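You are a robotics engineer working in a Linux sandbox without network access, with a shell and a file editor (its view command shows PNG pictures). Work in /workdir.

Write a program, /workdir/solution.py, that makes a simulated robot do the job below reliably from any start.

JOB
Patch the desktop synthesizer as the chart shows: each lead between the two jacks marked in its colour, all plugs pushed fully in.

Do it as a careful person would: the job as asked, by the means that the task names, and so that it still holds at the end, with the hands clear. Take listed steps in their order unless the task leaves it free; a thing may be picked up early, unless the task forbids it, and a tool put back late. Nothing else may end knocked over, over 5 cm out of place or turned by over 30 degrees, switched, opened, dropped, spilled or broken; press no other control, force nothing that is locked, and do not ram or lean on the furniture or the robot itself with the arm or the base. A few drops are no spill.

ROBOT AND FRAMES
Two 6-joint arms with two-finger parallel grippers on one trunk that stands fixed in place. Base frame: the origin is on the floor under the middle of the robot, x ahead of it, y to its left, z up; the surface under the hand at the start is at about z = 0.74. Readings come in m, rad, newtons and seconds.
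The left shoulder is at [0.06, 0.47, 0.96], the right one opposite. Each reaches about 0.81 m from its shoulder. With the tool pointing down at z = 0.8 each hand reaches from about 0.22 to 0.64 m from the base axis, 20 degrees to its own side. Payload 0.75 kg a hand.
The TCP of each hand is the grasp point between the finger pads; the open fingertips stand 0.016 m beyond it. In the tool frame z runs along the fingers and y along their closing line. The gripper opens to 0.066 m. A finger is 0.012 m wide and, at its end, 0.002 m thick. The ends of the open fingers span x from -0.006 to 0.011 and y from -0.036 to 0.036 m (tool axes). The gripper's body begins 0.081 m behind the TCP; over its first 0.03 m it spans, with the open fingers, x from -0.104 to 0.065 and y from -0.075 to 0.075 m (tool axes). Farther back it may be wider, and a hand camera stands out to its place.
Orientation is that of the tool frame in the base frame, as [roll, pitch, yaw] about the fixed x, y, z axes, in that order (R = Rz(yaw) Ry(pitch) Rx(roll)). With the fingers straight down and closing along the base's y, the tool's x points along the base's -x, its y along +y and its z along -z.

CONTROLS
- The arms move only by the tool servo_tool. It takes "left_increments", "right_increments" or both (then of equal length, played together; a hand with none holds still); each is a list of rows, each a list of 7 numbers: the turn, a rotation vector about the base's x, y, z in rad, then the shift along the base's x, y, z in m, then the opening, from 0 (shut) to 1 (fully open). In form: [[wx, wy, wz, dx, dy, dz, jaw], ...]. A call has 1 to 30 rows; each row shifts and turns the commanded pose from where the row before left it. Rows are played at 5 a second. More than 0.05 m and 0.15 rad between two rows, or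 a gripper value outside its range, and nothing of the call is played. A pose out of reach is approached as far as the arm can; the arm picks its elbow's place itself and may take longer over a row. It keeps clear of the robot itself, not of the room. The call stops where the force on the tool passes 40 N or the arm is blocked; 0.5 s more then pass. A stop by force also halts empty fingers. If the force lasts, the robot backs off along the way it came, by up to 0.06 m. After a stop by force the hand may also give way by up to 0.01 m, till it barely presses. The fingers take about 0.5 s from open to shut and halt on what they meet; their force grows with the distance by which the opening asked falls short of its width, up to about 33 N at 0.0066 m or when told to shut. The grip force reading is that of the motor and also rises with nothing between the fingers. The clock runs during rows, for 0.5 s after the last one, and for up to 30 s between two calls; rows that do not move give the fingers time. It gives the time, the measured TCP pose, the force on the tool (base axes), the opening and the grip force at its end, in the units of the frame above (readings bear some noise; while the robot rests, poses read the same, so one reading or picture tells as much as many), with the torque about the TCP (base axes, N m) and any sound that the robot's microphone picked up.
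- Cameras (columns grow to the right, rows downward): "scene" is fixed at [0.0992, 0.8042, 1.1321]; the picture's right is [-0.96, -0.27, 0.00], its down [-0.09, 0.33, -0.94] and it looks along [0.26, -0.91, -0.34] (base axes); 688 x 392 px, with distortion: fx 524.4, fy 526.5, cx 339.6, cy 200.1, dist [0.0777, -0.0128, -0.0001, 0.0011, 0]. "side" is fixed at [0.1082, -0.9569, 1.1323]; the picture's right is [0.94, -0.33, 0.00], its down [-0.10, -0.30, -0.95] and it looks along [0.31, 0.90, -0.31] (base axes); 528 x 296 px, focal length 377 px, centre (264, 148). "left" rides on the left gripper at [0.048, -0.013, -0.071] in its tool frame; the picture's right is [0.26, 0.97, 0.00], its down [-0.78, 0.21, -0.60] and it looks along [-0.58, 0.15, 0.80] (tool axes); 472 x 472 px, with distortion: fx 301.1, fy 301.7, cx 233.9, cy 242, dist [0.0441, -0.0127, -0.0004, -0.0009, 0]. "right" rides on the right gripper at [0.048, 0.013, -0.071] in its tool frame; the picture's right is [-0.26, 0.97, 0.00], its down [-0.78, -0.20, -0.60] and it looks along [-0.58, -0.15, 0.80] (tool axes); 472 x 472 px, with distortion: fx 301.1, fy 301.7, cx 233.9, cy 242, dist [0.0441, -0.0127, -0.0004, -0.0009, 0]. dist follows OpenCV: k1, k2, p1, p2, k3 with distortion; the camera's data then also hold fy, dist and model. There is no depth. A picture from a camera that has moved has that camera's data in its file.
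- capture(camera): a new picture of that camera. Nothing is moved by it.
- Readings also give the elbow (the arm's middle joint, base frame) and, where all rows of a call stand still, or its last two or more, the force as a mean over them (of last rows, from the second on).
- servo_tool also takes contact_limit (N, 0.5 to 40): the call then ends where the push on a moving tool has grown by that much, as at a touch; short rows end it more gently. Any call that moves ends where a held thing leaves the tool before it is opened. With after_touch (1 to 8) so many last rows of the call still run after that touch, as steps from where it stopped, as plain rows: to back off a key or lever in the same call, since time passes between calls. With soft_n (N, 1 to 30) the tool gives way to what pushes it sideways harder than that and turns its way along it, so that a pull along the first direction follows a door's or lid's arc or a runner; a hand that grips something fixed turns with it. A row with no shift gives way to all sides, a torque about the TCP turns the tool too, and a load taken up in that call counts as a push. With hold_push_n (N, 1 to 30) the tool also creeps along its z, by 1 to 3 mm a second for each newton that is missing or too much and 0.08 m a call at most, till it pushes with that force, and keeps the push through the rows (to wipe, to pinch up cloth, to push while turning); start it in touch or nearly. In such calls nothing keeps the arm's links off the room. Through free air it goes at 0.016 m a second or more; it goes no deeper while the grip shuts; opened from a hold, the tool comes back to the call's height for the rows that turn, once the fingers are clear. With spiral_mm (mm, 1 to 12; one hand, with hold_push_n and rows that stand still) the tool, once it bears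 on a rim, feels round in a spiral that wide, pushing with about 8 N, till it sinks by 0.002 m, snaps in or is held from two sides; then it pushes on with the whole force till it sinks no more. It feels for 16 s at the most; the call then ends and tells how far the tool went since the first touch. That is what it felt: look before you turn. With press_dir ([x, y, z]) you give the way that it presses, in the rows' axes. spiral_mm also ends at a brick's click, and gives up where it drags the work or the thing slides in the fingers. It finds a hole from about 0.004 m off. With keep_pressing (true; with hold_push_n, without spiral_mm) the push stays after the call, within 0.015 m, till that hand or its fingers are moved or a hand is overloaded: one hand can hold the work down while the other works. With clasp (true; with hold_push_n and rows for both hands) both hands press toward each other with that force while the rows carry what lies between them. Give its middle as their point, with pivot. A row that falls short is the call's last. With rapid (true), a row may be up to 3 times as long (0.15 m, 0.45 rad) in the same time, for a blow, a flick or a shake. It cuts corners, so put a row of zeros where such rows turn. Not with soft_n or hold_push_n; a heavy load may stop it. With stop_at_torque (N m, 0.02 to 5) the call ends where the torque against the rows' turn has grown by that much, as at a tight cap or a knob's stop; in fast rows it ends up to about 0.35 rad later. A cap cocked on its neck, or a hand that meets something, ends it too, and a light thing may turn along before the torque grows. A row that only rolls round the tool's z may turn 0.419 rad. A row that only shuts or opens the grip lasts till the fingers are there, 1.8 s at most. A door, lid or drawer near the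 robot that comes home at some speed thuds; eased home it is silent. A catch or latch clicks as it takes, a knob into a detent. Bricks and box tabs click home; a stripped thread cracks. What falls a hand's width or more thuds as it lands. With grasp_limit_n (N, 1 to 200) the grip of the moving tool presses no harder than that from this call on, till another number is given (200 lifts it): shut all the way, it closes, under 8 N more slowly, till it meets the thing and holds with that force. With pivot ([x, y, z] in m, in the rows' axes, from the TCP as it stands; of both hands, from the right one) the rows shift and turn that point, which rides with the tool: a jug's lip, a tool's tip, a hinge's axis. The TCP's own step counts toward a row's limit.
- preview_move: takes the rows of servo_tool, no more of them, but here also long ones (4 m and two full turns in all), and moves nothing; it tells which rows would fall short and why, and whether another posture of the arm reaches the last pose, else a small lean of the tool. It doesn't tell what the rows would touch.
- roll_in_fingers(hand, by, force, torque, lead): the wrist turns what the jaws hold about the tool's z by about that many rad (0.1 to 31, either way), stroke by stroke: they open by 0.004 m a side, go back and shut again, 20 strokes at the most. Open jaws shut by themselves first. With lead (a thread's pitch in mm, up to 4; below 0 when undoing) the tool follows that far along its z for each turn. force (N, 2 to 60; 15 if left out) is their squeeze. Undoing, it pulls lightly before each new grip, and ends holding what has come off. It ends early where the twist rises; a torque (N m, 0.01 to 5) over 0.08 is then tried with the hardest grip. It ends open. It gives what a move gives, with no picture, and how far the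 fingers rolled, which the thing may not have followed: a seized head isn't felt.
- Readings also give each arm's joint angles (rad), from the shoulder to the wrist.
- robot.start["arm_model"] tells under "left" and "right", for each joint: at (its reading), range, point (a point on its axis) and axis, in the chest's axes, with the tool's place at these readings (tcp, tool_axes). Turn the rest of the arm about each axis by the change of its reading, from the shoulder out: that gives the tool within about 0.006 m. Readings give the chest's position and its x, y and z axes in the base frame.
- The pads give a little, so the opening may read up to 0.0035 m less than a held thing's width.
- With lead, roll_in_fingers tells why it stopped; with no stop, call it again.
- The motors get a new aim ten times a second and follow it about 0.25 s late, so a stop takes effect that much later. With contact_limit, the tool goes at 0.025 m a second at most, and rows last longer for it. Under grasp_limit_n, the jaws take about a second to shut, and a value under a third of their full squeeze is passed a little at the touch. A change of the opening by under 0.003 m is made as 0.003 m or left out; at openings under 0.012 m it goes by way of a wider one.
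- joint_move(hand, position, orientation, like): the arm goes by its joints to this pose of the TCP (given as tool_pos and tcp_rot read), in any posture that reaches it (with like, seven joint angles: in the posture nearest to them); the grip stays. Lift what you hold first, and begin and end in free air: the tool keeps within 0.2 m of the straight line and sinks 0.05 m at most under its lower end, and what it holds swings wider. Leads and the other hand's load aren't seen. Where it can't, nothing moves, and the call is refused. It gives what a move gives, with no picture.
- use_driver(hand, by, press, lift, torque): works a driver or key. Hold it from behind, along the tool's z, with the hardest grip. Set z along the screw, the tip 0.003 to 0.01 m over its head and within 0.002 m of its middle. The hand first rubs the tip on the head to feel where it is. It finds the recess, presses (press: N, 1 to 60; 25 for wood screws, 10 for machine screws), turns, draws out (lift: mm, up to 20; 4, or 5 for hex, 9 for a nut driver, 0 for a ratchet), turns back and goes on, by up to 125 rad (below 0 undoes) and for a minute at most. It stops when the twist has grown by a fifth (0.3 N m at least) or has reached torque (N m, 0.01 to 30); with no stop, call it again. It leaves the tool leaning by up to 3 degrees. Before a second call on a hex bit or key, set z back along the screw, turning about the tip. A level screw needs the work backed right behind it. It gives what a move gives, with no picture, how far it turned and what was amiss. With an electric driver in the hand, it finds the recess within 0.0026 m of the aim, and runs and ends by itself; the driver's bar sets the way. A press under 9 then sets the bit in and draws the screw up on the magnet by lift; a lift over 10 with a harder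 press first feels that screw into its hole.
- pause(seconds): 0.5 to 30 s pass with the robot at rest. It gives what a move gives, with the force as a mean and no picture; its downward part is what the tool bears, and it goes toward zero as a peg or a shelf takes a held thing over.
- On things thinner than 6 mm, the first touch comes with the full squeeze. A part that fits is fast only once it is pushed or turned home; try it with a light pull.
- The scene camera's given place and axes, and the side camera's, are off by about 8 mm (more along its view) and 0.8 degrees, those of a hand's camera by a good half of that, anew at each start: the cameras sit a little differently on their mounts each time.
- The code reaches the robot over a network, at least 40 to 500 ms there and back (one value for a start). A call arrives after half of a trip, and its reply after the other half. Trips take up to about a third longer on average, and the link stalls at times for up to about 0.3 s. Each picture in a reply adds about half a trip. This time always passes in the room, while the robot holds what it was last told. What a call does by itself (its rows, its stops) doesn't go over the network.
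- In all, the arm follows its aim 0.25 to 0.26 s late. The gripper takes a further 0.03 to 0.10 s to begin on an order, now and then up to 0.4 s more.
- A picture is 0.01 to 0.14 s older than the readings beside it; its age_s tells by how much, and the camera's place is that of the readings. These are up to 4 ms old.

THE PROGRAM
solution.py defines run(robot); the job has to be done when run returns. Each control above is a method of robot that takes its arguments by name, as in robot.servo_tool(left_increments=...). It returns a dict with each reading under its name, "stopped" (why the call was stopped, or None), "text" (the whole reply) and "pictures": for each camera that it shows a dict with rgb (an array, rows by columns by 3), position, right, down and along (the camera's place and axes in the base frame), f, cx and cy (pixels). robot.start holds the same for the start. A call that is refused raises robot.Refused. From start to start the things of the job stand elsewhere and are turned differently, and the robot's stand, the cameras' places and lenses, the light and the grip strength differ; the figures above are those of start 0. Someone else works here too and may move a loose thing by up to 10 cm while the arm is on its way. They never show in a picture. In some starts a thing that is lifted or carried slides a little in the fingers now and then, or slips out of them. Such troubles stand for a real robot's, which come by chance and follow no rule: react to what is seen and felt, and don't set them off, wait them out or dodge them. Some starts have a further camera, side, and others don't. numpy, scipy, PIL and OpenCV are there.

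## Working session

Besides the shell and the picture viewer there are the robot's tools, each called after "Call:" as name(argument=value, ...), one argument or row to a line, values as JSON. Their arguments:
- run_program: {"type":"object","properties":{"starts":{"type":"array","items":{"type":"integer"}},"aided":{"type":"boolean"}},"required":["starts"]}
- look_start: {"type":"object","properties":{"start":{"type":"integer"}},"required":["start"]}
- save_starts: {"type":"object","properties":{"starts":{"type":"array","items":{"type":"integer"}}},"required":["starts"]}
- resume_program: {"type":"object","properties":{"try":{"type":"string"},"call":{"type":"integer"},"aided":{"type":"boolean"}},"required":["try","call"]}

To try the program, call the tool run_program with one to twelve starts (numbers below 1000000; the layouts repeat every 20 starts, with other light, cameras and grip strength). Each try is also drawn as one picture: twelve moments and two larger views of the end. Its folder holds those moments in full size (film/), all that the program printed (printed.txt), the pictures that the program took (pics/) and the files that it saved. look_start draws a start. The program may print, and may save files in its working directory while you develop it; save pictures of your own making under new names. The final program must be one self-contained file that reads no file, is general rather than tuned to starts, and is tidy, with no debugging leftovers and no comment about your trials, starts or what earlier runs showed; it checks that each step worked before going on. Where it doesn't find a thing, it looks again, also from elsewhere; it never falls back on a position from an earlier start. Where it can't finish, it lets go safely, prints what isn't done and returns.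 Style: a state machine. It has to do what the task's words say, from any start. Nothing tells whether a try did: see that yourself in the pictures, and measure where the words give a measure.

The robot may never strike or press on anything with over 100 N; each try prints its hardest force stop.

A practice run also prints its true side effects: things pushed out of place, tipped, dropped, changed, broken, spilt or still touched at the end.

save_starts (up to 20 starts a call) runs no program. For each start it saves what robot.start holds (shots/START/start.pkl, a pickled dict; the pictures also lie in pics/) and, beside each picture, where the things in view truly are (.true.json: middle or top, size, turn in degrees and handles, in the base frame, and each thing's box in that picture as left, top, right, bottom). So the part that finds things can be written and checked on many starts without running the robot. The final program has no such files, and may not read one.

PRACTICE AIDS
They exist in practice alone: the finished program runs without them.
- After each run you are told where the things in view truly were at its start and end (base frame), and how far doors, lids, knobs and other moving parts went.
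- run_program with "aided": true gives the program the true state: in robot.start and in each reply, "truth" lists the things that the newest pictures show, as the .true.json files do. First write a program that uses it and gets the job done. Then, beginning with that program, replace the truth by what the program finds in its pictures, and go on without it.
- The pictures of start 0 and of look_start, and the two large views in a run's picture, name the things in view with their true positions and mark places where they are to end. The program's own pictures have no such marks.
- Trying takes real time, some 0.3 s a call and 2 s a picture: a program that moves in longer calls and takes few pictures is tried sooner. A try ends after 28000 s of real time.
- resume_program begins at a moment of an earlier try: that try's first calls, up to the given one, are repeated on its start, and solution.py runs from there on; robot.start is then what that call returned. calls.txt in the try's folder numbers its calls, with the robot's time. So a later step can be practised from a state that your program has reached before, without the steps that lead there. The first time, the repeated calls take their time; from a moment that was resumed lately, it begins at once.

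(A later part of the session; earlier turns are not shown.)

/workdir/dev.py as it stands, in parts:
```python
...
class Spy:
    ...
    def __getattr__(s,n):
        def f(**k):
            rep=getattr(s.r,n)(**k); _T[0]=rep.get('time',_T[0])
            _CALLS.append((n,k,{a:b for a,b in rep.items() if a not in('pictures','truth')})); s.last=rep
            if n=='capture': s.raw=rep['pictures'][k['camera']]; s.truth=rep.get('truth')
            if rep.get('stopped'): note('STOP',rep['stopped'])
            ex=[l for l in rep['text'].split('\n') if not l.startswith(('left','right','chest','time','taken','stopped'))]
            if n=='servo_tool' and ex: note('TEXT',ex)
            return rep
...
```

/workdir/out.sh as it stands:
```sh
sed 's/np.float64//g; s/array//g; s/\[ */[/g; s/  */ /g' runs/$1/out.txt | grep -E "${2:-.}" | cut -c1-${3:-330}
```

```bash
cd /workdir; sh out.sh 017_start2 . 200 | head -230
```

```text
[0 p-1] #0 survey 
[18 p7] #1 study_chart 
[20 p8] #3 find red (1, 1) left az-0.2 t41
[23 p9] #5 pick left -0.72 tw0.00 at [-112. 259. -37.] -180
[25 p10] sight (([2.1, 0.2]), 180) 28
[30 p10] push 3.0/1/3(0.0,-0.1) 4.1/4/8(0.4,-0.1)
[30 p10] #6 carry open 0.0107 32.6
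[32 p10] #7 watch 
[33 p10] #8 line_up 
[35 p12] meas 2+6+ 49 tip [-1.5 -5.2 18.3] tilt [0.3 0.1] held [6.9 -0.4 10.7] 51.7 2
[38 p14] meas 4+6+ 50 tip [0.7 0.2 5.9] tilt [0.5 0.3] held [6.8 -0.3 11.2] 51.4 1
[41 p16] meas 3+6+ 50 tip [-1.4 -0.6 3.4] tilt [-0.1 0.5] held [6.8 -0.3 11.3] 51.5 1
[44 p18] meas 3+6+ 49 tip [-1. 0.1 2.3] tilt [0.3 0.3] held [6.7 -0.3 11.2] 51.3 1
[44 p18] #9 enter 
[52 p20] meas 3+5+ 52 tip [0.3 -1. -0.9] tilt [0.1 0. ] held [6.8 -0.3 10.8] 51.8 1
[54 p20] push 0.2/1/2(0.8,-1.7) 0.6/2/3(1.9,-1.7) 1.8/2/2(2.0,-1.8) 3.3/3/5(1.7,-0.9) 3.4/4/8(1.8,-0.9) 3.5/5/9(2.1,-1.1)
[54 p20] #10 line_up 
[56 p22] meas 3+6+ 49 tip [0.4 -1.4 2.5] tilt [-0.3 -0. ] held [6.8 -0.3 11. ] 52.2 0
[59 p24] meas 3+6+ 48 tip [-1.8 -0.5 2.9] tilt [-0.1 -0.1] held [6.8 -0.3 11.1] 52.3 0
[62 p26] meas 3+6+ 48 tip [-2. 0.9 2.5] tilt [-0.2 0.3] held [6.8 -0.3 11.1] 52.4 0
[65 p28] meas 3+6+ 49 tip [-1.1 -0.9 3.9] tilt [0.3 0. ] held [6.8 -0.3 11.3] 52.2 1
[68 p30] meas 3+6+ 42 tip [-1.4 0.2 2.5] tilt [0.1 -0. ] held [6.7 -0.3 11.2] 52.1 0
[68 p30] #11 enter 
[81 p30] TEXT ['heard: snap']
[82 p30] push 1.5/0/3(0.3,-0.3) 3.5/0/3(0.4,-0.2) 4.5/1/3(0.8,-0.1) 4.9/2/3(1.3,-0.1) 5.0/3/6(1.8,-0.1) 5.4/4/5(1.4,0.1) 6.8/4/6(1.5,0.1) 10.0/4/5(1.6,-0.0) 11.2/6/10(1.7,-0.2) 11.7/8/10(1.6,-0.3) 12.
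[82 p30] #12 release 
[86 p32] standing (1, 1) 0.5 72 T[0.454, 0.04, 0.801] 0
[87 p32] #14 find red (0, 1) left az-0.1 t140
[89 p33] #16 pick left -0.72 tw0.24 at [-103. 294. -38.] 138
[91 p34] sight (([0.7, -0.3]), 138) 24
[96 p34] push 2.7/1/6(0.3,0.2) 2.9/6/12(0.4,0.3)
[96 p34] #17 carry open 0.0107 32.9
[98 p34] #18 watch 
[99 p34] #19 line_up 
[101 p36] meas 1+3+ 42 tip [1.6 -3.1 14. ] tilt [8.8 0.2] held [7.8 -0.4 11.6] 42.9 11
[104 p38] meas 1+3+ 46 tip [-0.1 1.8 4.8] tilt [-0.1 0.1] held [7.9 -0.4 11.1] 42.9 2
[107 p40] meas 1+3+ 49 tip [-1.3 -0.4 2.8] tilt [0.2 0.1] held [7.8 -0.3 11.3] 42.8 2
[110 p42] meas 1+3+ 50 tip [-1.3 -0.4 2.5] tilt [-0.1 -0.1] held [7.8 -0.3 11.1] 43.0 2
[110 p42] #20 enter 
[122 p42] TEXT ['heard: snap']
[123 p42] push 3.4/0/3(-0.3,0.8) 4.2/1/4(0.2,0.7) 4.6/2/5(0.3,0.4) 5.7/2/6(0.4,0.5) 6.9/3/7(0.1,0.6) 10.0/3/8(0.2,0.5) 10.9/5/11(0.3,0.3) 11.4/7/12(0.1,0.4) 12.1/10/16(0.7,0.3) 13.0/11/16(0.4,0.6) 13.
[123 p42] #21 release 
[127 p44] standing (0, 1) 0.7 71 T[0.455, 0.092, 0.801] 1
[128 p44] #23 find blue (3, 0) right az0.1 t212
[131 p45] #25 pick right -0.72 tw0.00 at [-114. -332. -39.] -180
[133 p46] sight (([0.8, 0.1]), 179) 28
[138 p46] push 2.9/1/3(0.3,-0.0) 4.9/4/10(0.3,-0.1)
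[138 p46] #26 carry open 0.0107 33.3
[140 p46] #27 watch 
[141 p46] #28 line_up 
[143 p48] meas 1+5+ 40 tip [2.1 -1.3 15.1] tilt [1.7 -0.1] held [6.4 0.4 10.6] 50.6 
[146 p50] meas 1+5+ 39 tip [2.3 1.3 7.6] tilt [0.5 0.3] held [6.4 0.6 10.1] 50.4 
[149 p52] meas 2+5+ 45 tip [-1.1 -1. 1.4] tilt [-0.2 0.1] held [6.5 0.5 10.2] 50.5 
[152 p54] meas 2+5+ 43 tip [-1.3 0.6 2. ] tilt [-0.3 0.1] held [6.4 0.5 10. ] 50.5 
[155 p56] meas 1+4+ 47 tip [-0.2 0.1 2. ] tilt [-0.1 -0.1] held [6.6 0.5 10.1] 50.7 
[155 p56] #29 enter 
[163 p58] meas 2+3+ 39 tip [1.6 0.8 -0.8] tilt [0. -0.] held [6.8 0.5 9.9] 51.1 
[165 p58] push 0.9/1/3(0.8,0.1) 1.9/1/4(0.9,0.1) 2.7/2/2(1.8,0.6) 3.0/3/5(1.9,0.7) 3.1/4/8(1.9,0.7) 3.2/5/9(2.1,0.8)
[165 p58] #30 line_up 
[167 p60] meas 1+2+ 43 tip [2.2 1.3 3. ] tilt [-0.1 -0.1] held [6.5 0.5 9.9] 51.2 
[170 p62] meas 1+4+ 43 tip [-1.3 -0.7 3.2] tilt [-0.1 0.1] held [6.6 0.6 10. ] 51.2 
[170 p62] #31 enter 
[182 p62] TEXT ['heard: snap']
[183 p62] push 2.4/0/2(0.6,0.3) 4.6/0/2(0.7,0.0) 5.7/0/4(1.1,0.2) 6.2/1/5(1.3,0.8) 6.3/2/6(1.4,0.9) 7.3/3/4(1.2,1.0) 8.7/4/9(1.5,1.1) 9.3/6/10(1.5,1.1) 12.9/6/8(1.5,0.8) 14.4/8/12(1.7,1.2) 14.7/9/14(1
[183 p62] #32 release 
[187 p64] standing (3, 0) 0.4 69 
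[188 p64] #34 find blue (1, 2) right az0.3 t304
[190 p65] #36 pick right -0.72 tw-0.24 at [-36. -295. -41.] -131
[192 p66] sight (([-3.9, -0.8]), -126) 23
[192 p66] #37 find blue (1, 2) right az0.3 t315
[194 p67] #39 pick right -0.72 tw-0.34 at [-39. -295. -40.] -125
[196 p68] sight (([-0.9, -0.4]), -127) 23
[201 p68] push 2.9/1/7(0.2,-0.9) 3.0/5/10(0.2,-1.0)
[201 p68] #40 carry open 0.0107 32.9
[203 p68] #41 watch 
[204 p68] #42 line_up 
[206 p70] meas 4+5+ 40 tip [5.9 -5.3 16. ] tilt [13.4 0.3] held [9.4 0.5 9.2] 38.0 
[209 p72] meas 4+4+ 35 tip [1.2 -3.6 4.2] tilt [1.4 -0.7] held [9.4 0.5 9. ] 36.6 
[212 p74] meas 4+4+ 42 tip [-1.8 -0.3 0.9] tilt [-0.4 -0.1] held [9.7 0.5 8.6] 36.9 
[215 p76] meas 4+3+ 39 tip [-0.6 0.5 2. ] tilt [-0.2 0.1] held [9.6 0.5 8.7] 37.2 
[215 p76] #43 enter 
[228 p76] TEXT ['heard: snap']
[229 p76] push 1.3/0/3(0.3,-0.3) 3.2/0/3(-0.5,-1.2) 3.9/1/5(-0.2,-0.3) 5.0/1/4(-0.5,-0.7) 5.5/2/5(-0.4,-0.7) 5.9/3/6(-0.4,-0.4) 6.4/4/7(-0.4,-0.4) 9.8/4/7(-0.4,-0.4) 10.9/5/10(-0.4,-0.4) 11.4/7/12(-0.
[229 p76] #44 release 
[233 p78] standing (1, 2) 0.9 70 
[234 p78] #46 find green (3, 1) left az-0.3 t385
[237 p79] #48 pick left -0.72 tw0.00 at [-113. 328. -41.] -180
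[239 p80] sight (([2.3, -0.1]), 179) 27
[244 p80] push 2.6/1/6(0.0,0.0) 2.8/6/14(0.1,0.1)
[244 p80] #49 carry open 0.0107 33.2
[245 p80] #50 watch 
[246 p80] #51 line_up 
[248 p82] meas 3+5+ 50 tip [-0.9 4.5 10.9] tilt [0. 1.4] held [5.8 -0.3 10.5] 51.0 2
[251 p84] meas 3+5+ 48 tip [1.3 0.8 5.4] tilt [0.8 -0.2] held [5.9 -0.2 10.5] 50.6 2
[254 p86] meas 3+5+ 44 tip [-0.8 0.6 2. ] tilt [0.2 0.3] held [5.9 -0.2 10.5] 50.4 1
[254 p86] #52 enter 
[268 p86] TEXT ['heard: snap']
[269 p86] push 2.4/0/2(-0.3,0.3) 3.5/0/4(-0.2,-0.1) 3.2/1/2(0.7,-0.6) 4.4/2/6(0.7,-0.5) 4.4/3/5(0.7,-0.5) 4.5/3/7(0.8,-0.5) 6.0/4/6(0.2,-0.3) 6.3/4/7(0.3,-0.3) 9.7/5/5(0.5,-0.2) 10.4/6/9(0.4,-0.5) 11.
[269 p86] #53 release 
[273 p88] standing (3, 1) 0.5 72 T[0.453, -0.063, 0.801] 1
[274 p88] #55 find green (2, 1) left az0.0 t454
[276 p89] #57 pick left -0.72 tw0.12 at [-39. 284. -42.] 143
[278 p90] sight (([-0., 0.]), 141) 26
[282 p90] push 0.9/3/10(0.4,0.4)
[282 p90] #58 carry open 0.0107 33.2
[284 p90] #59 watch 
[285 p90] #60 line_up 
[287 p92] meas 1+3+ 43 tip [-0.2 3.1 13.9] tilt [-1.3 2.3] held [5.6 -0.4 10.8] 53.6 2
[290 p94] meas 1+3+ 42 tip [0.4 -0.5 9. ] tilt [0.1 -0.5] held [5.8 -0.4 10.3] 53.7 2
[293 p96] meas 1+4+ 40 tip [-2.5 0.1 0.8] tilt [0.2 0.3] held [5.6 -0.4 10.5] 53.5 1
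[296 p98] meas 1+3+ 41 tip [-0.6 1.2 2.6] tilt [-0.2 0.1] held [5.7 -0.5 10.3] 53.5 1
[299 p100] meas 1+3+ 41 tip [-0.5 -1.1 3.6] tilt [0.2 -0.1] held [5.6 -0.4 10.4] 53.4 1
[302 p102] meas 1+3+ 43 tip [-1.9 -0.3 0.4] tilt [-0.1 0.1] held [5.6 -0.4 10.3] 53.3 1
[305 p104] meas 1+3+ 43 tip [-0.8 0.6 3.2] tilt [0.3 0.2] held [5.6 -0.4 10.6] 53.3 1
[305 p104] #61 enter 
[319 p104] TEXT ['heard: snap']
[320 p104] push 1.0/0/3(0.5,0.1) 2.4/1/2(0.6,0.1) 4.7/1/3(0.6,0.0) 5.4/1/4(0.6,-0.5) 5.8/2/6(0.8,-0.7) 6.1/3/6(1.1,-0.9) 6.4/4/4(1.0,-0.9) 7.9/4/6(1.0,-0.6) 11.0/4/7(0.9,-0.7) 11.8/6/9(0.8,-1.0) 12.8/
[320 p104] #62 release 
[324 p106] standing (2, 1) 0.5 63 T[0.454, -0.012, 0.801] 1
[325 p106] #64 find white (5, 1) left az-0.8 t537
[327 p107] #66 pick left -0.72 tw0.24 at [-115. 224. -42.] -180
[329 p108] sight (([3.4, -1.6]), 180) 27
[333 p108] push 0.3/4/14(0.3,-0.2)
[333 p108] #67 carry open 0.0107 32.3
[334 p108] #68 watch 
[335 p108] #69 line_up 
[337 p110] meas 2+4- 36 tip [-1.9 5. 11. ] tilt [4.6 -8.6] held [3.9 0.3 10.7] 44.4 1
[337 p110] PRINT the left hand can't reach [0.443 -0.161 0.836]
[337 p110] #70 recover 
[338 p110] #71 lay open 0.0107 32.8
[347 p110] push 3.9/0/4(-0.6,0.3) 7.6/0/3(-0.3,0.5) 11.6/0/3(-0.6,-0.1) 12.0/5/12(-0.5,0.2)
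[347 p110] #73 find white (5, 1) left az-0.8 t590
[349 p111] #75 pick left -0.72 tw0.00 at [-2. 205. -42.] -82
[351 p112] sight (([4.8, -6.1]), -85) 24
[353 p113] sight (([-0.7, 0.2]), -86) 24
[357 p113] push 0.6/2/13(-0.3,-2.0)
[357 p113] #76 carry open 0.0104 32.9
[359 p113] #77 watch 
[360 p113] #78 line_up 
[362 p115] meas 1+5- 38 tip [-1.2 2.5 11.2] tilt [1.4 -4.5] held [5.1 0.3 9. ] 46.9 0
[365 p117] meas 1-3- 36 tip [-2.8 1.4 -1.2] tilt [0.4 -1.4] held [5. 0.7 8.6] 46.3 5
[368 p119] meas 1-4+ 36 tip [-4.3 -0.2 0.6] tilt [0.2 -1.3] held [5. 0.7 8.6] 46.1 6
[368 p119] PRINT the left hand can't reach [0.444 -0.163 0.835]
[368 p119] #79 recover 
[369 p119] #80 lay open 0.0107 33.2
[378 p119] STOP stopped in row 1 (left hand): the force on the tool passed its limit at 40 N (the readings are from after the stop); the commanded pose is now the measured one
[378 p119] TEXT ['stops so far: 1, the hardest at 40 N']
[378 p119] push 4.3/0/3(-0.0,1.3) 8.0/0/4(0.2,1.2) 11.5/0/5(0.1,1.4) 11.9/4/15(0.2,1.1)
[378 p119] PRINT the left hand was stopped: stopped in row 1 (left hand): the force on the tool passed its limit at 40 N (the readings are from after the stop); the commanded pose is now the measured 
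[378 p119] #81 recover 
[379 p119] TEXT ['stops so far: 1, the hardest at 40 N']
[379 p119] #83 find yellow (4, 1) right az-0.0 t659
[380 p119] TEXT ['stops so far: 1, the hardest at 40 N']
[381 p119] TEXT ['stops so far: 1, the hardest at 40 N']
[382 p120] #85 pick right -0.72 tw-0.24 at [-118. -223. -43.] 178
[383 p120] TEXT ['stops so far: 1, the hardest at 40 N']
[384 p121] sight (([5.3, 1.3]), 179) 26
[385 p121] TEXT ['stops so far: 1, the hardest at 40 N']
[386 p122] sight (([0.4, -0.2]), 179) 28
[387 p122] TEXT ['stops so far: 1, the hardest at 40 N']
[388 p122] TEXT ['stops so far: 1, the hardest at 40 N']
[389 p122] TEXT ['stops so far: 1, the hardest at 40 N']
[390 p122] TEXT ['stops so far: 1, the hardest at 40 N']
[390 p122] push 0.3/5/16(0.3,0.2)
[390 p122] #86 carry open 0.0104 32.7
[391 p122] TEXT ['stops so far: 1, the hardest at 40 N']
[391 p122] #87 watch 
[392 p122] TEXT ['stops so far: 1, the hardest at 40 N']
[392 p122] #88 line_up 
[394 p124] meas 2+2+ 33 tip [4.2 -0.7 15.4] tilt [3. -0.] held [5.1 0.2 12. ] 48.6 1
[395 p124] TEXT ['stops so far: 1, the hardest at 40 N']
[397 p126] meas 2+2+ 37 tip [-1.9 1.8 6.4] tilt [-1.7 0.3] held [5.7 0.4 10.5] 50.3 3
[398 p126] TEXT ['stops so far: 1, the hardest at 40 N']
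[400 p128] meas 3+1+ 39 tip [-0.3 0.1 2.3] tilt [-1.2 0.2] held [5.7 0.4 10.6] 51.2 2
[400 p128] #89 enter 
[401 p128] TEXT ['stops so far: 1, the hardest at 40 N']
[402 p128] TEXT ['stops so far: 1, the hardest at 40 N']
[403 p128] TEXT ['stops so far: 1, the hardest at 40 N']
[404 p128] TEXT ['stops so far: 1, the hardest at 40 N']
[405 p128] TEXT ['stops so far: 1, the hardest at 40 N']
[406 p128] TEXT ['stops so far: 1, the hardest at 40 N']
[407 p128] TEXT ['stops so far: 1, the hardest at 40 N']
[408 p128] TEXT ['stops so far: 1, the hardest at 40 N']
[409 p128] TEXT ['stops so far: 1, the hardest at 40 N']
[410 p128] TEXT ['stops so far: 1, the hardest at 40 N']
[411 p128] TEXT ['stops so far: 1, the hardest at 40 N']
[412 p128] TEXT ['stops so far: 1, the hardest at 40 N']
[413 p128] TEXT ['stops so far: 1, the hardest at 40 N']
[414 p128] TEXT ['stops so far: 1, the hardest at 40 N']
[415 p128] TEXT ['stops so far: 1, the hardest at 40 N']
[416 p128] TEXT ['stops so far: 1, the hardest at 40 N']
[417 p128] TEXT ['stops so far: 1, the hardest at 40 N']
[418 p128] TEXT ['stops so far: 1, the hardest at 40 N']
[419 p128] TEXT ['stops so far: 1, the hardest at 40 N']
[420 p128] TEXT ['stops so far: 1, the hardest at 40 N']
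[420 p128] push 2.5/0/3(0.1,0.1) 4.5/0/2(0.3,0.1) 5.3/1/5(0.9,0.3) 5.7/2/6(1.5,0.1) 6.4/3/6(2.3,0.1) 7.1/5/8(2.8,-0.0) 7.3/7/10(3.4,0.0) 8.2/9/12(3.9,0.1) 8.9/12/16(4.6,0.1) 9.2/14/17(4.9,0.1) 9.4/17/
[420 p128] #90 line_up 
[422 p130] meas 2+1+ 30 tip [-0.4 -1.4 9.5] tilt [-13.1 -1.8] held [1.4 -0.4 7.4] 64.4 12
[423 p130] TEXT ['stops so far: 1, the hardest at 40 N']
[425 p132] meas 2+1+ 30 tip [6.5 -1.6 4.4] tilt [7.4 -1.1] held [0.2 -0.5 8.9] 56.8 2
[426 p132] TEXT ['stops so far: 1, the hardest at 40 N']
[428 p134] meas NONE 2+1+ 29
[428 p134] #91 watch 
[429 p134] TEXT ['stops so far: 1, the hardest at 40 N']
[429 p134] #92 line_up 
[431 p136] meas 2+3+ 37 tip [-4.7 2.9 2.4] tilt [-7.3 2.4] held [1.7 0.2 6.8] 64.5 7
[432 p136] TEXT ['stops so far: 1, the hardest at 40 N']
[434 p138] meas 1-2+ 37 tip [0.5 -0.9 2.2] tilt [0.7 -0.4] held [1.3 -0.1 7.4] 63.6 1
[435 p138] TEXT ['stops so far: 1, the hardest at 40 N']
[437 p140] meas 1-2+ 36 tip [0.6 1.1 1.1] tilt [-0.4 0.1] held [1.8 0. 6.6] 63.9 1
[438 p140] TEXT ['stops so far: 1, the hardest at 40 N']
[440 p142] meas 2+2+ 38 tip [0.5 -0.7 3.2] tilt [-0. -0.5] held [1.4 -0.1 7.1] 63.8 1
[440 p142] #93 enter 
[441 p142] TEXT ['stops so far: 1, the hardest at 40 N']
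[442 p142] TEXT ['stops so far: 1, the hardest at 40 N']
[443 p142] TEXT ['stops so far: 1, the hardest at 40 N']
[444 p142] TEXT ['stops so far: 1, the hardest at 40 N']
[445 p142] TEXT ['stops so far: 1, the hardest at 40 N']
[446 p142] TEXT ['stops so far: 1, the hardest at 40 N']
[448 p144] meas 1-2+ 36 tip [1.4 -1.3 -1.6] tilt [0.9 -0.8] held [1.6 -0.2 6.7] 63.5 1
[449 p144] TEXT ['stops so far: 1, the hardest at 40 N']
[450 p144] TEXT ['stops so far: 1, the hardest at 40 N']
[450 p144] push 2.0/0/4(0.7,-0.6) 3.8/0/4(0.7,-0.4) 5.1/1/5(0.9,-0.5) 5.2/2/8(0.8,-0.5) 5.3/3/8(0.8,-0.4) 5.4/4/10(0.8,-0.3)
[450 p144] #94 line_up 
[452 p146] meas 1-2+ 38 tip [0.7 -1.7 3.3] tilt [0.6 -0.7] held [1.7 0.2 6.7] 63.7 1
[453 p146] TEXT ['stops so far: 1, the hardest at 40 N']
[455 p148] meas 1+2+ 40 tip [0.7 1.1 4.3] tilt [0.3 0.1] held [1.4 -0.4 7. ] 63.4 2
[456 p148] TEXT ['stops so far: 1, the hardest at 40 N']
[458 p150] meas 1-2+ 38 tip [0.3 0.2 1.7] tilt [0.6 -0.4] held [1.2 -0.2 7.1] 63.0 1
[458 p150] #95 enter 
```

View /workdir/runs/017_start2/film.png

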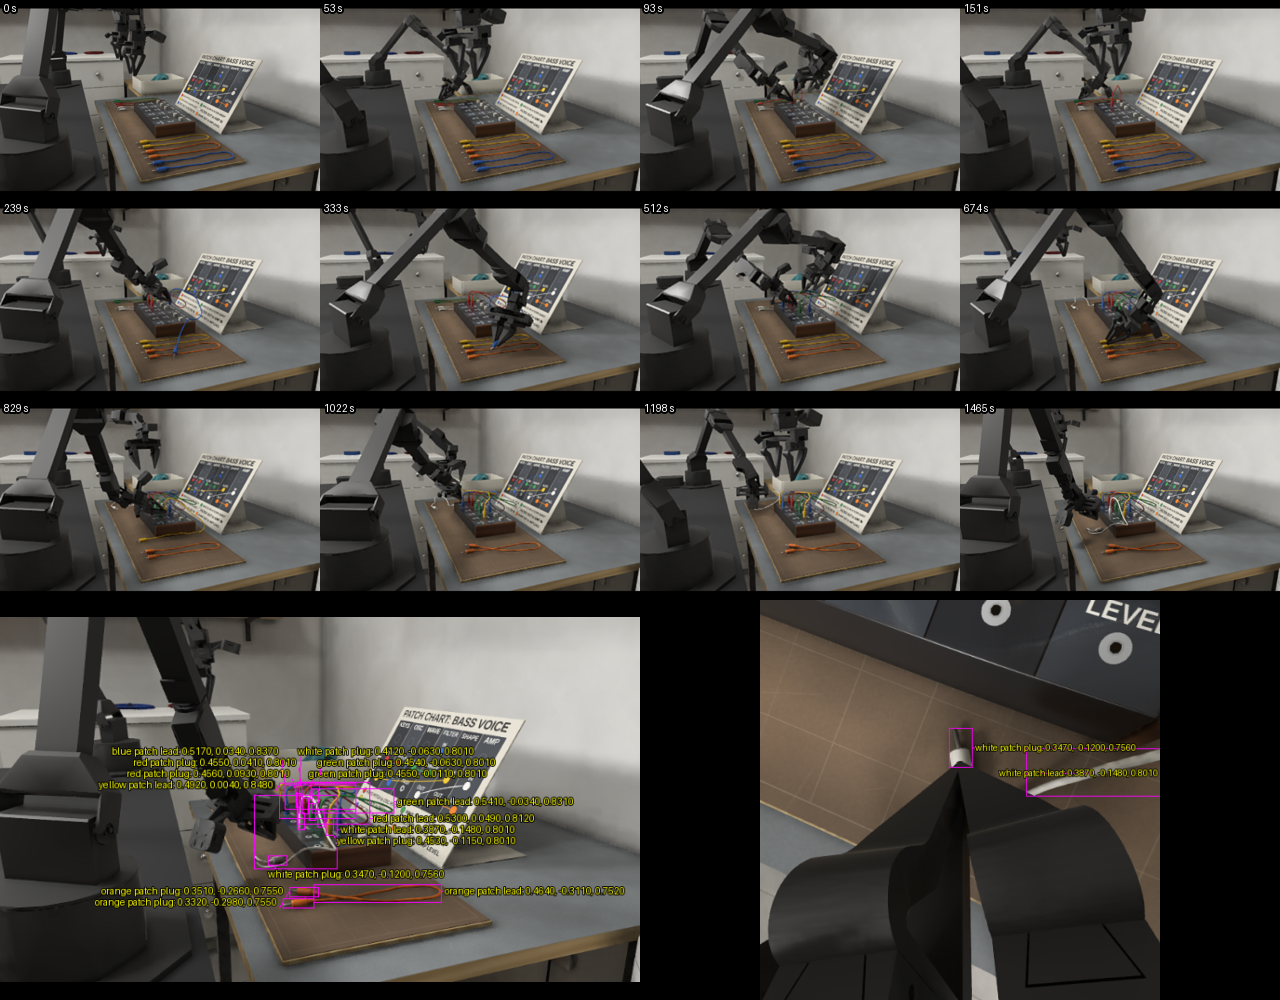

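```bash
cd /workdir; sed -i "s/'taken','stopped'))\]/'taken','stopped','stops so far'))]/" dev.py; cat > out.sh <<'E'
sed 's/np.float64//g; s/array//g; s/\[ */[/g; s/  */ /g' runs/$1/out.txt | grep -v 'stops so far' | grep -E "${2:-.}" | cut -c1-${3:-330}
E
sh out.sh 017_start2 . 190 | awk -F'[[ ]' '$2>=458' | grep -v -E "#[0-9]+ (watch|line_up|enter|release)" | head -150
```

```text
[458 p150] meas 1-2+ 38 tip [0.3 0.2 1.7] tilt [0.6 -0.4] held [1.2 -0.2 7.1] 63.0 1
[465 p152] meas 0-2+ 35 tip [0.9 1.2 -1.6] tilt [0.8 -0.1] held [1.5 0.1 6.8] 63.0 2
[469 p152] push 1.8/0/3(0.3,0.3) 2.5/1/6(0.5,0.5) 2.6/2/7(0.9,0.6) 3.0/3/10(1.1,0.5) 3.0/5/11(1.2,0.5) 3.2/7/14(1.6,0.7) 3.2/10/17(1.6,0.5)
[472 p154] meas 1-2+ 36 tip [-0.7 0.9 1.9] tilt [-2. 0.3] held [1.7 0.2 6.5] 65.8 1
[475 p156] meas 1-2+ 34 tip [-0.4 0.7 3.2] tilt [-0.6 0.3] held [1.8 0.2 6. ] 66.9 2
[478 p158] meas 1-2+ 36 tip [0.2 -0.5 2.6] tilt [-0.5 0.7] held [1.7 0.5 6.3] 67.1 2
[486 p160] meas 0-2+ 34 tip [0.6 -0.4 -1.8] tilt [0.1 0.3] held [1.9 0.3 6. ] 67.1 3
[490 p160] push 1.9/0/4(0.1,-0.1) 3.5/0/4(0.4,0.1) 3.7/1/7(0.5,0.3) 3.8/3/8(0.6,0.4) 3.9/4/9(0.6,0.4) 4.0/5/10(0.7,0.6) 4.1/8/14(0.5,0.5) 4.3/10/18(0.6,0.6)
[492 p162] meas 1-2+ 34 tip [0.3 -1.9 2.7] tilt [0.5 -0.6] held [1.3 0. 6.3] 67.0 2
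[495 p164] meas 0-2+ 35 tip [1.4 1.5 4.1] tilt [0.1 -0.3] held [1.6 -0.4 6.7] 66.9 2
[498 p166] meas 0-2+ 38 tip [2. 1.8 2.1] tilt [1.3 0. ] held [1.2 0.3 7.3] 65.8 2
[501 p168] meas 1-2+ 32 tip [-1.3 1.4 2.7] tilt [-0.4 0.4] held [1.8 0.1 6. ] 66.2 2
[504 p170] meas 1-2+ 36 tip [0. 0.5 2.2] tilt [-0.8 0.3] held [2. 0.4 5.3] 67.0 2
[511 p172] meas 0-2+ 33 tip [1.8 0.7 -0.9] tilt [0.2 -0.1] held [1.3 0.3 6. ] 66.4 2
[513 p172] push 2.4/0/3(0.2,-0.0) 3.2/1/5(0.2,-0.4) 3.3/2/8(0.4,-0.2) 3.3/3/7(0.5,0.1) 3.5/4/10(0.5,0.2)
[515 p174] meas 1-2+ 36 tip [0.2 -0.4 2.5] tilt [-0.6 -0.1] held [1.8 0.5 6. ] 66.8 1
[518 p176] meas 0-2+ 34 tip [0.2 0.2 3.5] tilt [0.1 -1. ] held [1.3 -0.9 6. ] 67.0 2
[521 p178] meas 0-2+ 34 tip [-0.1 1.6 1.9] tilt [-0.1 0.3] held [1.6 -0. 6.5] 66.9 3
[524 p180] meas 1-2+ 35 tip [-0.5 0.6 3.9] tilt [0.2 0.3] held [1.5 -0. 6.5] 66.8 3
[532 p182] meas 0-2+ 31 tip [-0.7 1. -1.9] tilt [0.7 0.2] held [1.9 0.3 5.8] 66.8 3
[535 p182] push 3.2/0/4(-0.3,-0.6) 5.8/0/4(0.1,-0.5) 5.9/1/8(0.2,-0.4) 6.0/2/9(0.2,-0.3) 6.0/4/12(0.3,-0.3) 6.0/5/10(0.3,-0.1) 6.2/7/16(0.5,-0.0) 6.3/10/18(0.6,-0.0)
[535 p182] PRINT the yellow plug did not go in
[535 p182] #103 recover 
[536 p182] #104 lay open 0.0107 32.7
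[543 p182] push 2.2/2/5(-0.9,1.4)
[543 p182] #106 find yellow (4, 1) right az0.2 t880
[545 p183] #108 pick right -0.72 tw0.00 at [-116. -155. -42.] 112
[547 p184] sight (([4.1, 1. ]), 112) 18
[549 p185] sight (([-0.3, -0.1]), 112) 26
[553 p185] push 0.3/5/26(0.2,0.4)
[553 p185] #109 carry open 0.0107 32.8
[558 p187] meas 2+5+ 40 tip [0.5 -0.5 18.2] tilt [-0.7 -0.1] held [4.1 0.4 7.8] 50.8 1
[561 p189] meas 2+4+ 40 tip [0.4 0.4 6.1] tilt [-0. 0.] held [4. 0.4 7.9] 51.2 1
[564 p191] meas 3+4+ 39 tip [-0.3 -0.5 1.4] tilt [-0.3 0.1] held [3.6 0.3 8.7] 51.2 1
[571 p193] meas 3+4+ 36 tip [2.1 1.5 -0.5] tilt [0.4 0.3] held [3.7 0.4 8.4] 50.9 1
[573 p193] push 1.0/1/2(1.1,1.2) 2.3/1/4(1.8,1.7) 2.5/2/6(2.4,1.5) 2.5/4/7(2.6,1.6) 2.5/5/9(2.7,1.6)
[575 p195] meas 2+4+ 41 tip [2.5 2.6 3.9] tilt [-0. 0.4] held [3.8 0.3 8.2] 51.1 1
[578 p197] meas 3+4+ 39 tip [-1.9 -1.3 2.4] tilt [0.2 -0.1] held [3.9 0.4 8. ] 50.8 0
[589 p197] push 0.8/1/3(1.5,1.6) 2.3/1/3(1.6,1.5) 4.2/1/2(1.4,0.9) 5.6/2/4(2.1,0.8) 6.5/2/6(2.0,0.6) 7.2/4/10(2.6,0.8) 11.1/5/5(2.1,0.3) 12.3/6/11(2.2,0.6) 13.3/8/11(2.1,0.6) 17.2/8/8(2.2,0.
[593 p199] standing (4, 1) 0.2 70 T[0.453, -0.116, 0.801] 1
[594 p199] #117 find yellow (0, 2) right az0.4 t959
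[596 p200] #119 pick right -0.72 tw-0.24 at [-132. -130. -42.] 123
[598 p201] sight (([5.2, 1.4]), 123) 18
[600 p202] sight (([-0.4, -0.4]), 122) 25
[604 p202] push 0.3/4/22(0.1,0.4)
[604 p202] #120 carry open 0.0104 32.4
[608 p204] meas 1+1+ 36 tip [1.8 -6.5 12.8] tilt [3.6 -0.8] held [4.4 0.5 6.7] 46.1 5
[611 p206] meas 1+1+ 45 tip [0.2 -2.1 7.3] tilt [-0.3 -0.5] held [4.8 0.2 5.9] 46.6 2
[614 p208] meas 1+1+ 48 tip [-0.4 3. 3.3] tilt [0.2 0. ] held [4.7 0.6 5.9] 46.5 2
[617 p210] meas 1+1+ 43 tip [-0.4 -0.4 2.4] tilt [-0.2 0.1] held [4.6 0.5 6. ] 46.7 2
[626 p212] meas 1+1+ 46 tip [1.7 0.1 -0.5] tilt [0.4 0.2] held [4.7 0.6 5.8] 46.6 2
[628 p212] push 1.9/0/3(0.6,-0.3) 3.4/0/2(1.2,-0.7) 3.2/1/3(1.6,-0.3) 3.0/2/4(2.0,0.1) 3.0/3/6(2.1,0.1) 3.1/4/7(2.1,0.2) 3.1/5/7(2.1,0.2)
[630 p214] meas 1+1+ 42 tip [0.2 -1. -0.5] tilt [-0.2 0.1] held [4.8 0.7 5.6] 46.8 2
[633 p216] meas 1+1+ 44 tip [0.6 0.3 6.5] tilt [0.2 0.4] held [4.6 0.6 6. ] 46.8 3
[636 p218] meas 1+1+ 44 tip [-1.9 -1.1 1.9] tilt [-0.2 -0.1] held [4.8 0.4 5.9] 46.9 2
[639 p220] meas 1+1+ 44 tip [-0.9 -0.2 3.2] tilt [0. 0.1] held [4.8 0.6 5.8] 47.0 2
[649 p222] meas 1+1+ 46 tip [0.2 0.3 -1.6] tilt [0.5 0. ] held [4.8 0.6 5.6] 47.0 3
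[654 p222] push 1.8/0/3(-0.0,0.1) 3.4/0/3(0.1,0.2) 4.9/0/3(0.3,0.1) 5.2/1/4(0.7,0.3) 5.3/2/6(0.9,0.7) 5.2/3/7(0.9,0.8) 5.3/4/9(1.0,0.9) 5.3/5/10(1.0,0.9) 5.3/6/11(1.1,0.9) 5.3/8/13(1.1,0.9) 
[656 p224] meas 1+1+ 43 tip [-0.1 -0.1 0.1] tilt [0.2 -0.7] held [4.9 0.5 5.3] 47.2 2
[659 p226] meas 1+1+ 42 tip [-0.5 1.4 6.7] tilt [0.2 0.4] held [4.8 0.5 5.6] 47.3 3
[662 p228] meas 1+1+ 44 tip [-1.9 -1.7 1. ] tilt [-0.2 -0. ] held [4.9 0.4 5.7] 47.3 2
[665 p230] meas 1+1+ 43 tip [-1.1 1. 2.3] tilt [0.1 0. ] held [4.8 0.6 5.7] 47.3 2
[668 p232] meas 1+1+ 44 tip [-1.4 -0.3 1.8] tilt [-0.1 0.2] held [4.9 0.6 5.6] 47.2 2
[688 p232] push 0.5/1/3(0.3,0.3) 0.0/2/2(1.3,1.3) 0.6/2/3(1.1,1.2) 3.4/2/1(0.6,1.0) 4.8/2/5(0.8,0.1) 5.4/3/6(0.6,0.1) 5.7/4/6(0.7,0.3) 5.9/4/6(0.8,0.4) 7.4/5/6(0.7,0.1) 10.2/6/8(0.6,0.5) 10.
[692 p234] standing (0, 2) 2.3 55 T[0.413, 0.093, 0.801] 1
[693 p234] #130 find white (3, 2) left az-0.4 t1094
[696 p235] #132 pick left -0.72 tw0.12 at [-33. 237. -42.] -22
[699 p236] sight (([2. , -1.9]), -23) 26
[701 p237] sight (([0.2, -0.1]), -23) 24
[705 p237] push 0.4/3/14(-0.9,0.8)
[705 p237] #133 carry open 0.0107 32.9
[710 p239] meas NONE 3+2+ 25
[713 p241] meas 4+3+ 30 tip [-7. 5.4 8.4] tilt [-11.1 1.6] held [7. -0.4 10.4] 60.1 11
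[716 p243] meas 2+4+ 31 tip [-0.3 1.5 5.7] tilt [0.4 -0.2] held [5.9 0.3 10.1] 59.9 1
[719 p245] meas 2+3+ 30 tip [-0.1 -3.7 3.7] tilt [1. -4.6] held [5.5 -1. 10. ] 58.7 0
[722 p247] meas NONE 3+3+ 27
[725 p249] meas NONE 3+3+ 26
[728 p251] meas 3+3+ 31 tip [1.3 -0.7 3.6] tilt [3. 2.6] held [3.8 -1.2 10. ] 56.0 5
[731 p253] meas NONE 2-3+ 27
[734 p255] meas NONE 2-2+ 28
[737 p257] meas NONE 3+4+ 27
[740 p259] meas 2-4+ 32 tip [-4.5 1. -0.2] tilt [-7.7 1.8] held [6. -0.8 11.4] 63.4 4
[743 p261] meas NONE 2+4+ 25
[743 p261] PRINT the white plug could not be seen over its jack
[743 p261] #149 recover 
[744 p261] #150 lay open 0.0107 33.1
[753 p261] push 2.6/1/4(-0.0,0.1) 6.1/1/4(-0.1,-0.3) 9.5/2/4(-0.1,-0.5)
[753 p261] #152 find white (3, 2) left az-0.3 t1204
[755 p262] #154 pick left -0.72 tw-0.12 at [-144. 241. -43.] 86
[757 p263] sight (([1.7, -1. ]), 82) 21
[761 p263] push 0.2/5/13(-0.0,0.4)
[761 p263] #155 carry open 0.0101 32.5
[766 p265] meas 3+2+ 41 tip [2. 3.4 10.8] tilt [4.3 2.9] held [5. -0.2 11.9] 46.6 5
[769 p267] meas 3+2+ 36 tip [-2.4 -1.2 5.3] tilt [-0.8 -1.4] held [5.5 -0.3 10.3] 47.6 2
[772 p269] meas 3+2+ 37 tip [-1.5 0.6 1.9] tilt [0.1 0.1] held [5.6 -0.3 9.9] 47.3 1
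[775 p271] meas 3+2+ 37 tip [-0.8 -0.2 1.3] tilt [0.7 -0.5] held [5.6 -0.3 9.9] 46.9 2
[789 p271] push 0.7/1/2(-0.2,0.2) 2.8/1/3(-0.3,0.3) 3.0/1/4(-0.1,0.3) 3.6/2/5(0.4,0.4) 4.2/3/5(0.1,0.3) 5.2/3/6(0.5,0.3) 6.0/4/7(0.3,0.5) 9.1/4/6(0.5,0.5) 10.3/5/11(0.4,0.3) 10.8/7/11(0.3,0.
[793 p273] standing (3, 2) 1.5 57 T[0.412, -0.063, 0.801] 1
[794 p273] #161 find white (5, 1) right az-0.0 t1275
[796 p274] #163 pick left 0.6 tw3.14 at [-90. 234. -43.] -119 -> [-115. -125. -36.] -61
[798 p275] sight (([5.1, -4.7]), 60) 20
[800 p276] sight None 20
[800 p276] #164 find white (5, 1) right az-0.0 t1292
[803 p277] #166 pick left 0.6 tw3.14 at [-86. 242. -43.] 57 -> [-115. -125. -36.] -61
[805 p278] sight (([6.2, 1.9]), 53) 21
[807 p279] sight (([-0.4, 1.3]), 58) 16
[811 p279] push 0.2/4/18(0.0,-0.4)
[811 p279] #167 lay open 0.0104 32.8
[820 p279] push 4.5/0/3(-0.4,0.1) 7.6/0/3(-0.1,0.9) 9.1/1/6(0.5,1.2) 8.8/2/4(2.6,1.1)
[820 p279] #169 find white (5, 1) right az-0.0 t1339
[823 p280] #171 pick right -0.72 tw0.00 at [-103. -80. -43.] 32
[826 p281] sight (([-0.8, 3.4]), 34) 27
[828 p282] sight (([0.1, -0.2]), 34) 27
[830 p283] sight (([-0.3, 0.5]), 34) 27
[834 p283] push 0.1/3/2(0.1,-0.3)
[834 p283] PRINT the white plug was missed
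[834 p283] #172 recover 
[835 p283] #174 find white (5, 1) right az0.1 t1370
[838 p284] #176 pick right -0.72 tw0.00 at [-104. -83. -43.] 34
[841 p285] sight (([1.3, 5.7]), 34) 27
[843 p286] sight (([0.1, 0.2]), 34) 27
[845 p287] sight (([-0.1, -0. ]), 34) 25
[849 p287] push 0.5/3/1(0.3,0.2)
[849 p287] PRINT the white plug was missed
[849 p287] #177 recover 
[850 p287] #179 find white (5, 1) right az-0.2 t1402
[853 p288] #181 pick right -0.72 tw0.00 at [-104. -82. -42.] 34
[856 p289] sight (([0.4, 5.5]), 34) 27
[858 p290] sight (([-0., -0.]), 34) 24
[860 p291] sight (([0.4, -0. ]), 34) 26
[864 p291] push 0.7/3/2(0.5,-0.2)
[864 p291] PRINT the white plug was missed
[864 p291] #182 recover 
[865 p291] #184 find white (5, 1) right az1.3 t1435
[868 p292] #186 pick right -0.72 tw0.00 at [-104. -83. -42.] 34
[871 p293] sight (([-0.3, 6.1]), 34) 25
[873 p294] sight (([0.2, 0.4]), 34) 26
[875 p295] sight (([0. , -0.7]), 34) 26
[879 p295] push 0.1/3/1(0.1,0.0)
[879 p295] PRINT the white plug was missed
[879 p295] #187 recover 
[879 p295] END 9 t 1465.3 real 2550
```

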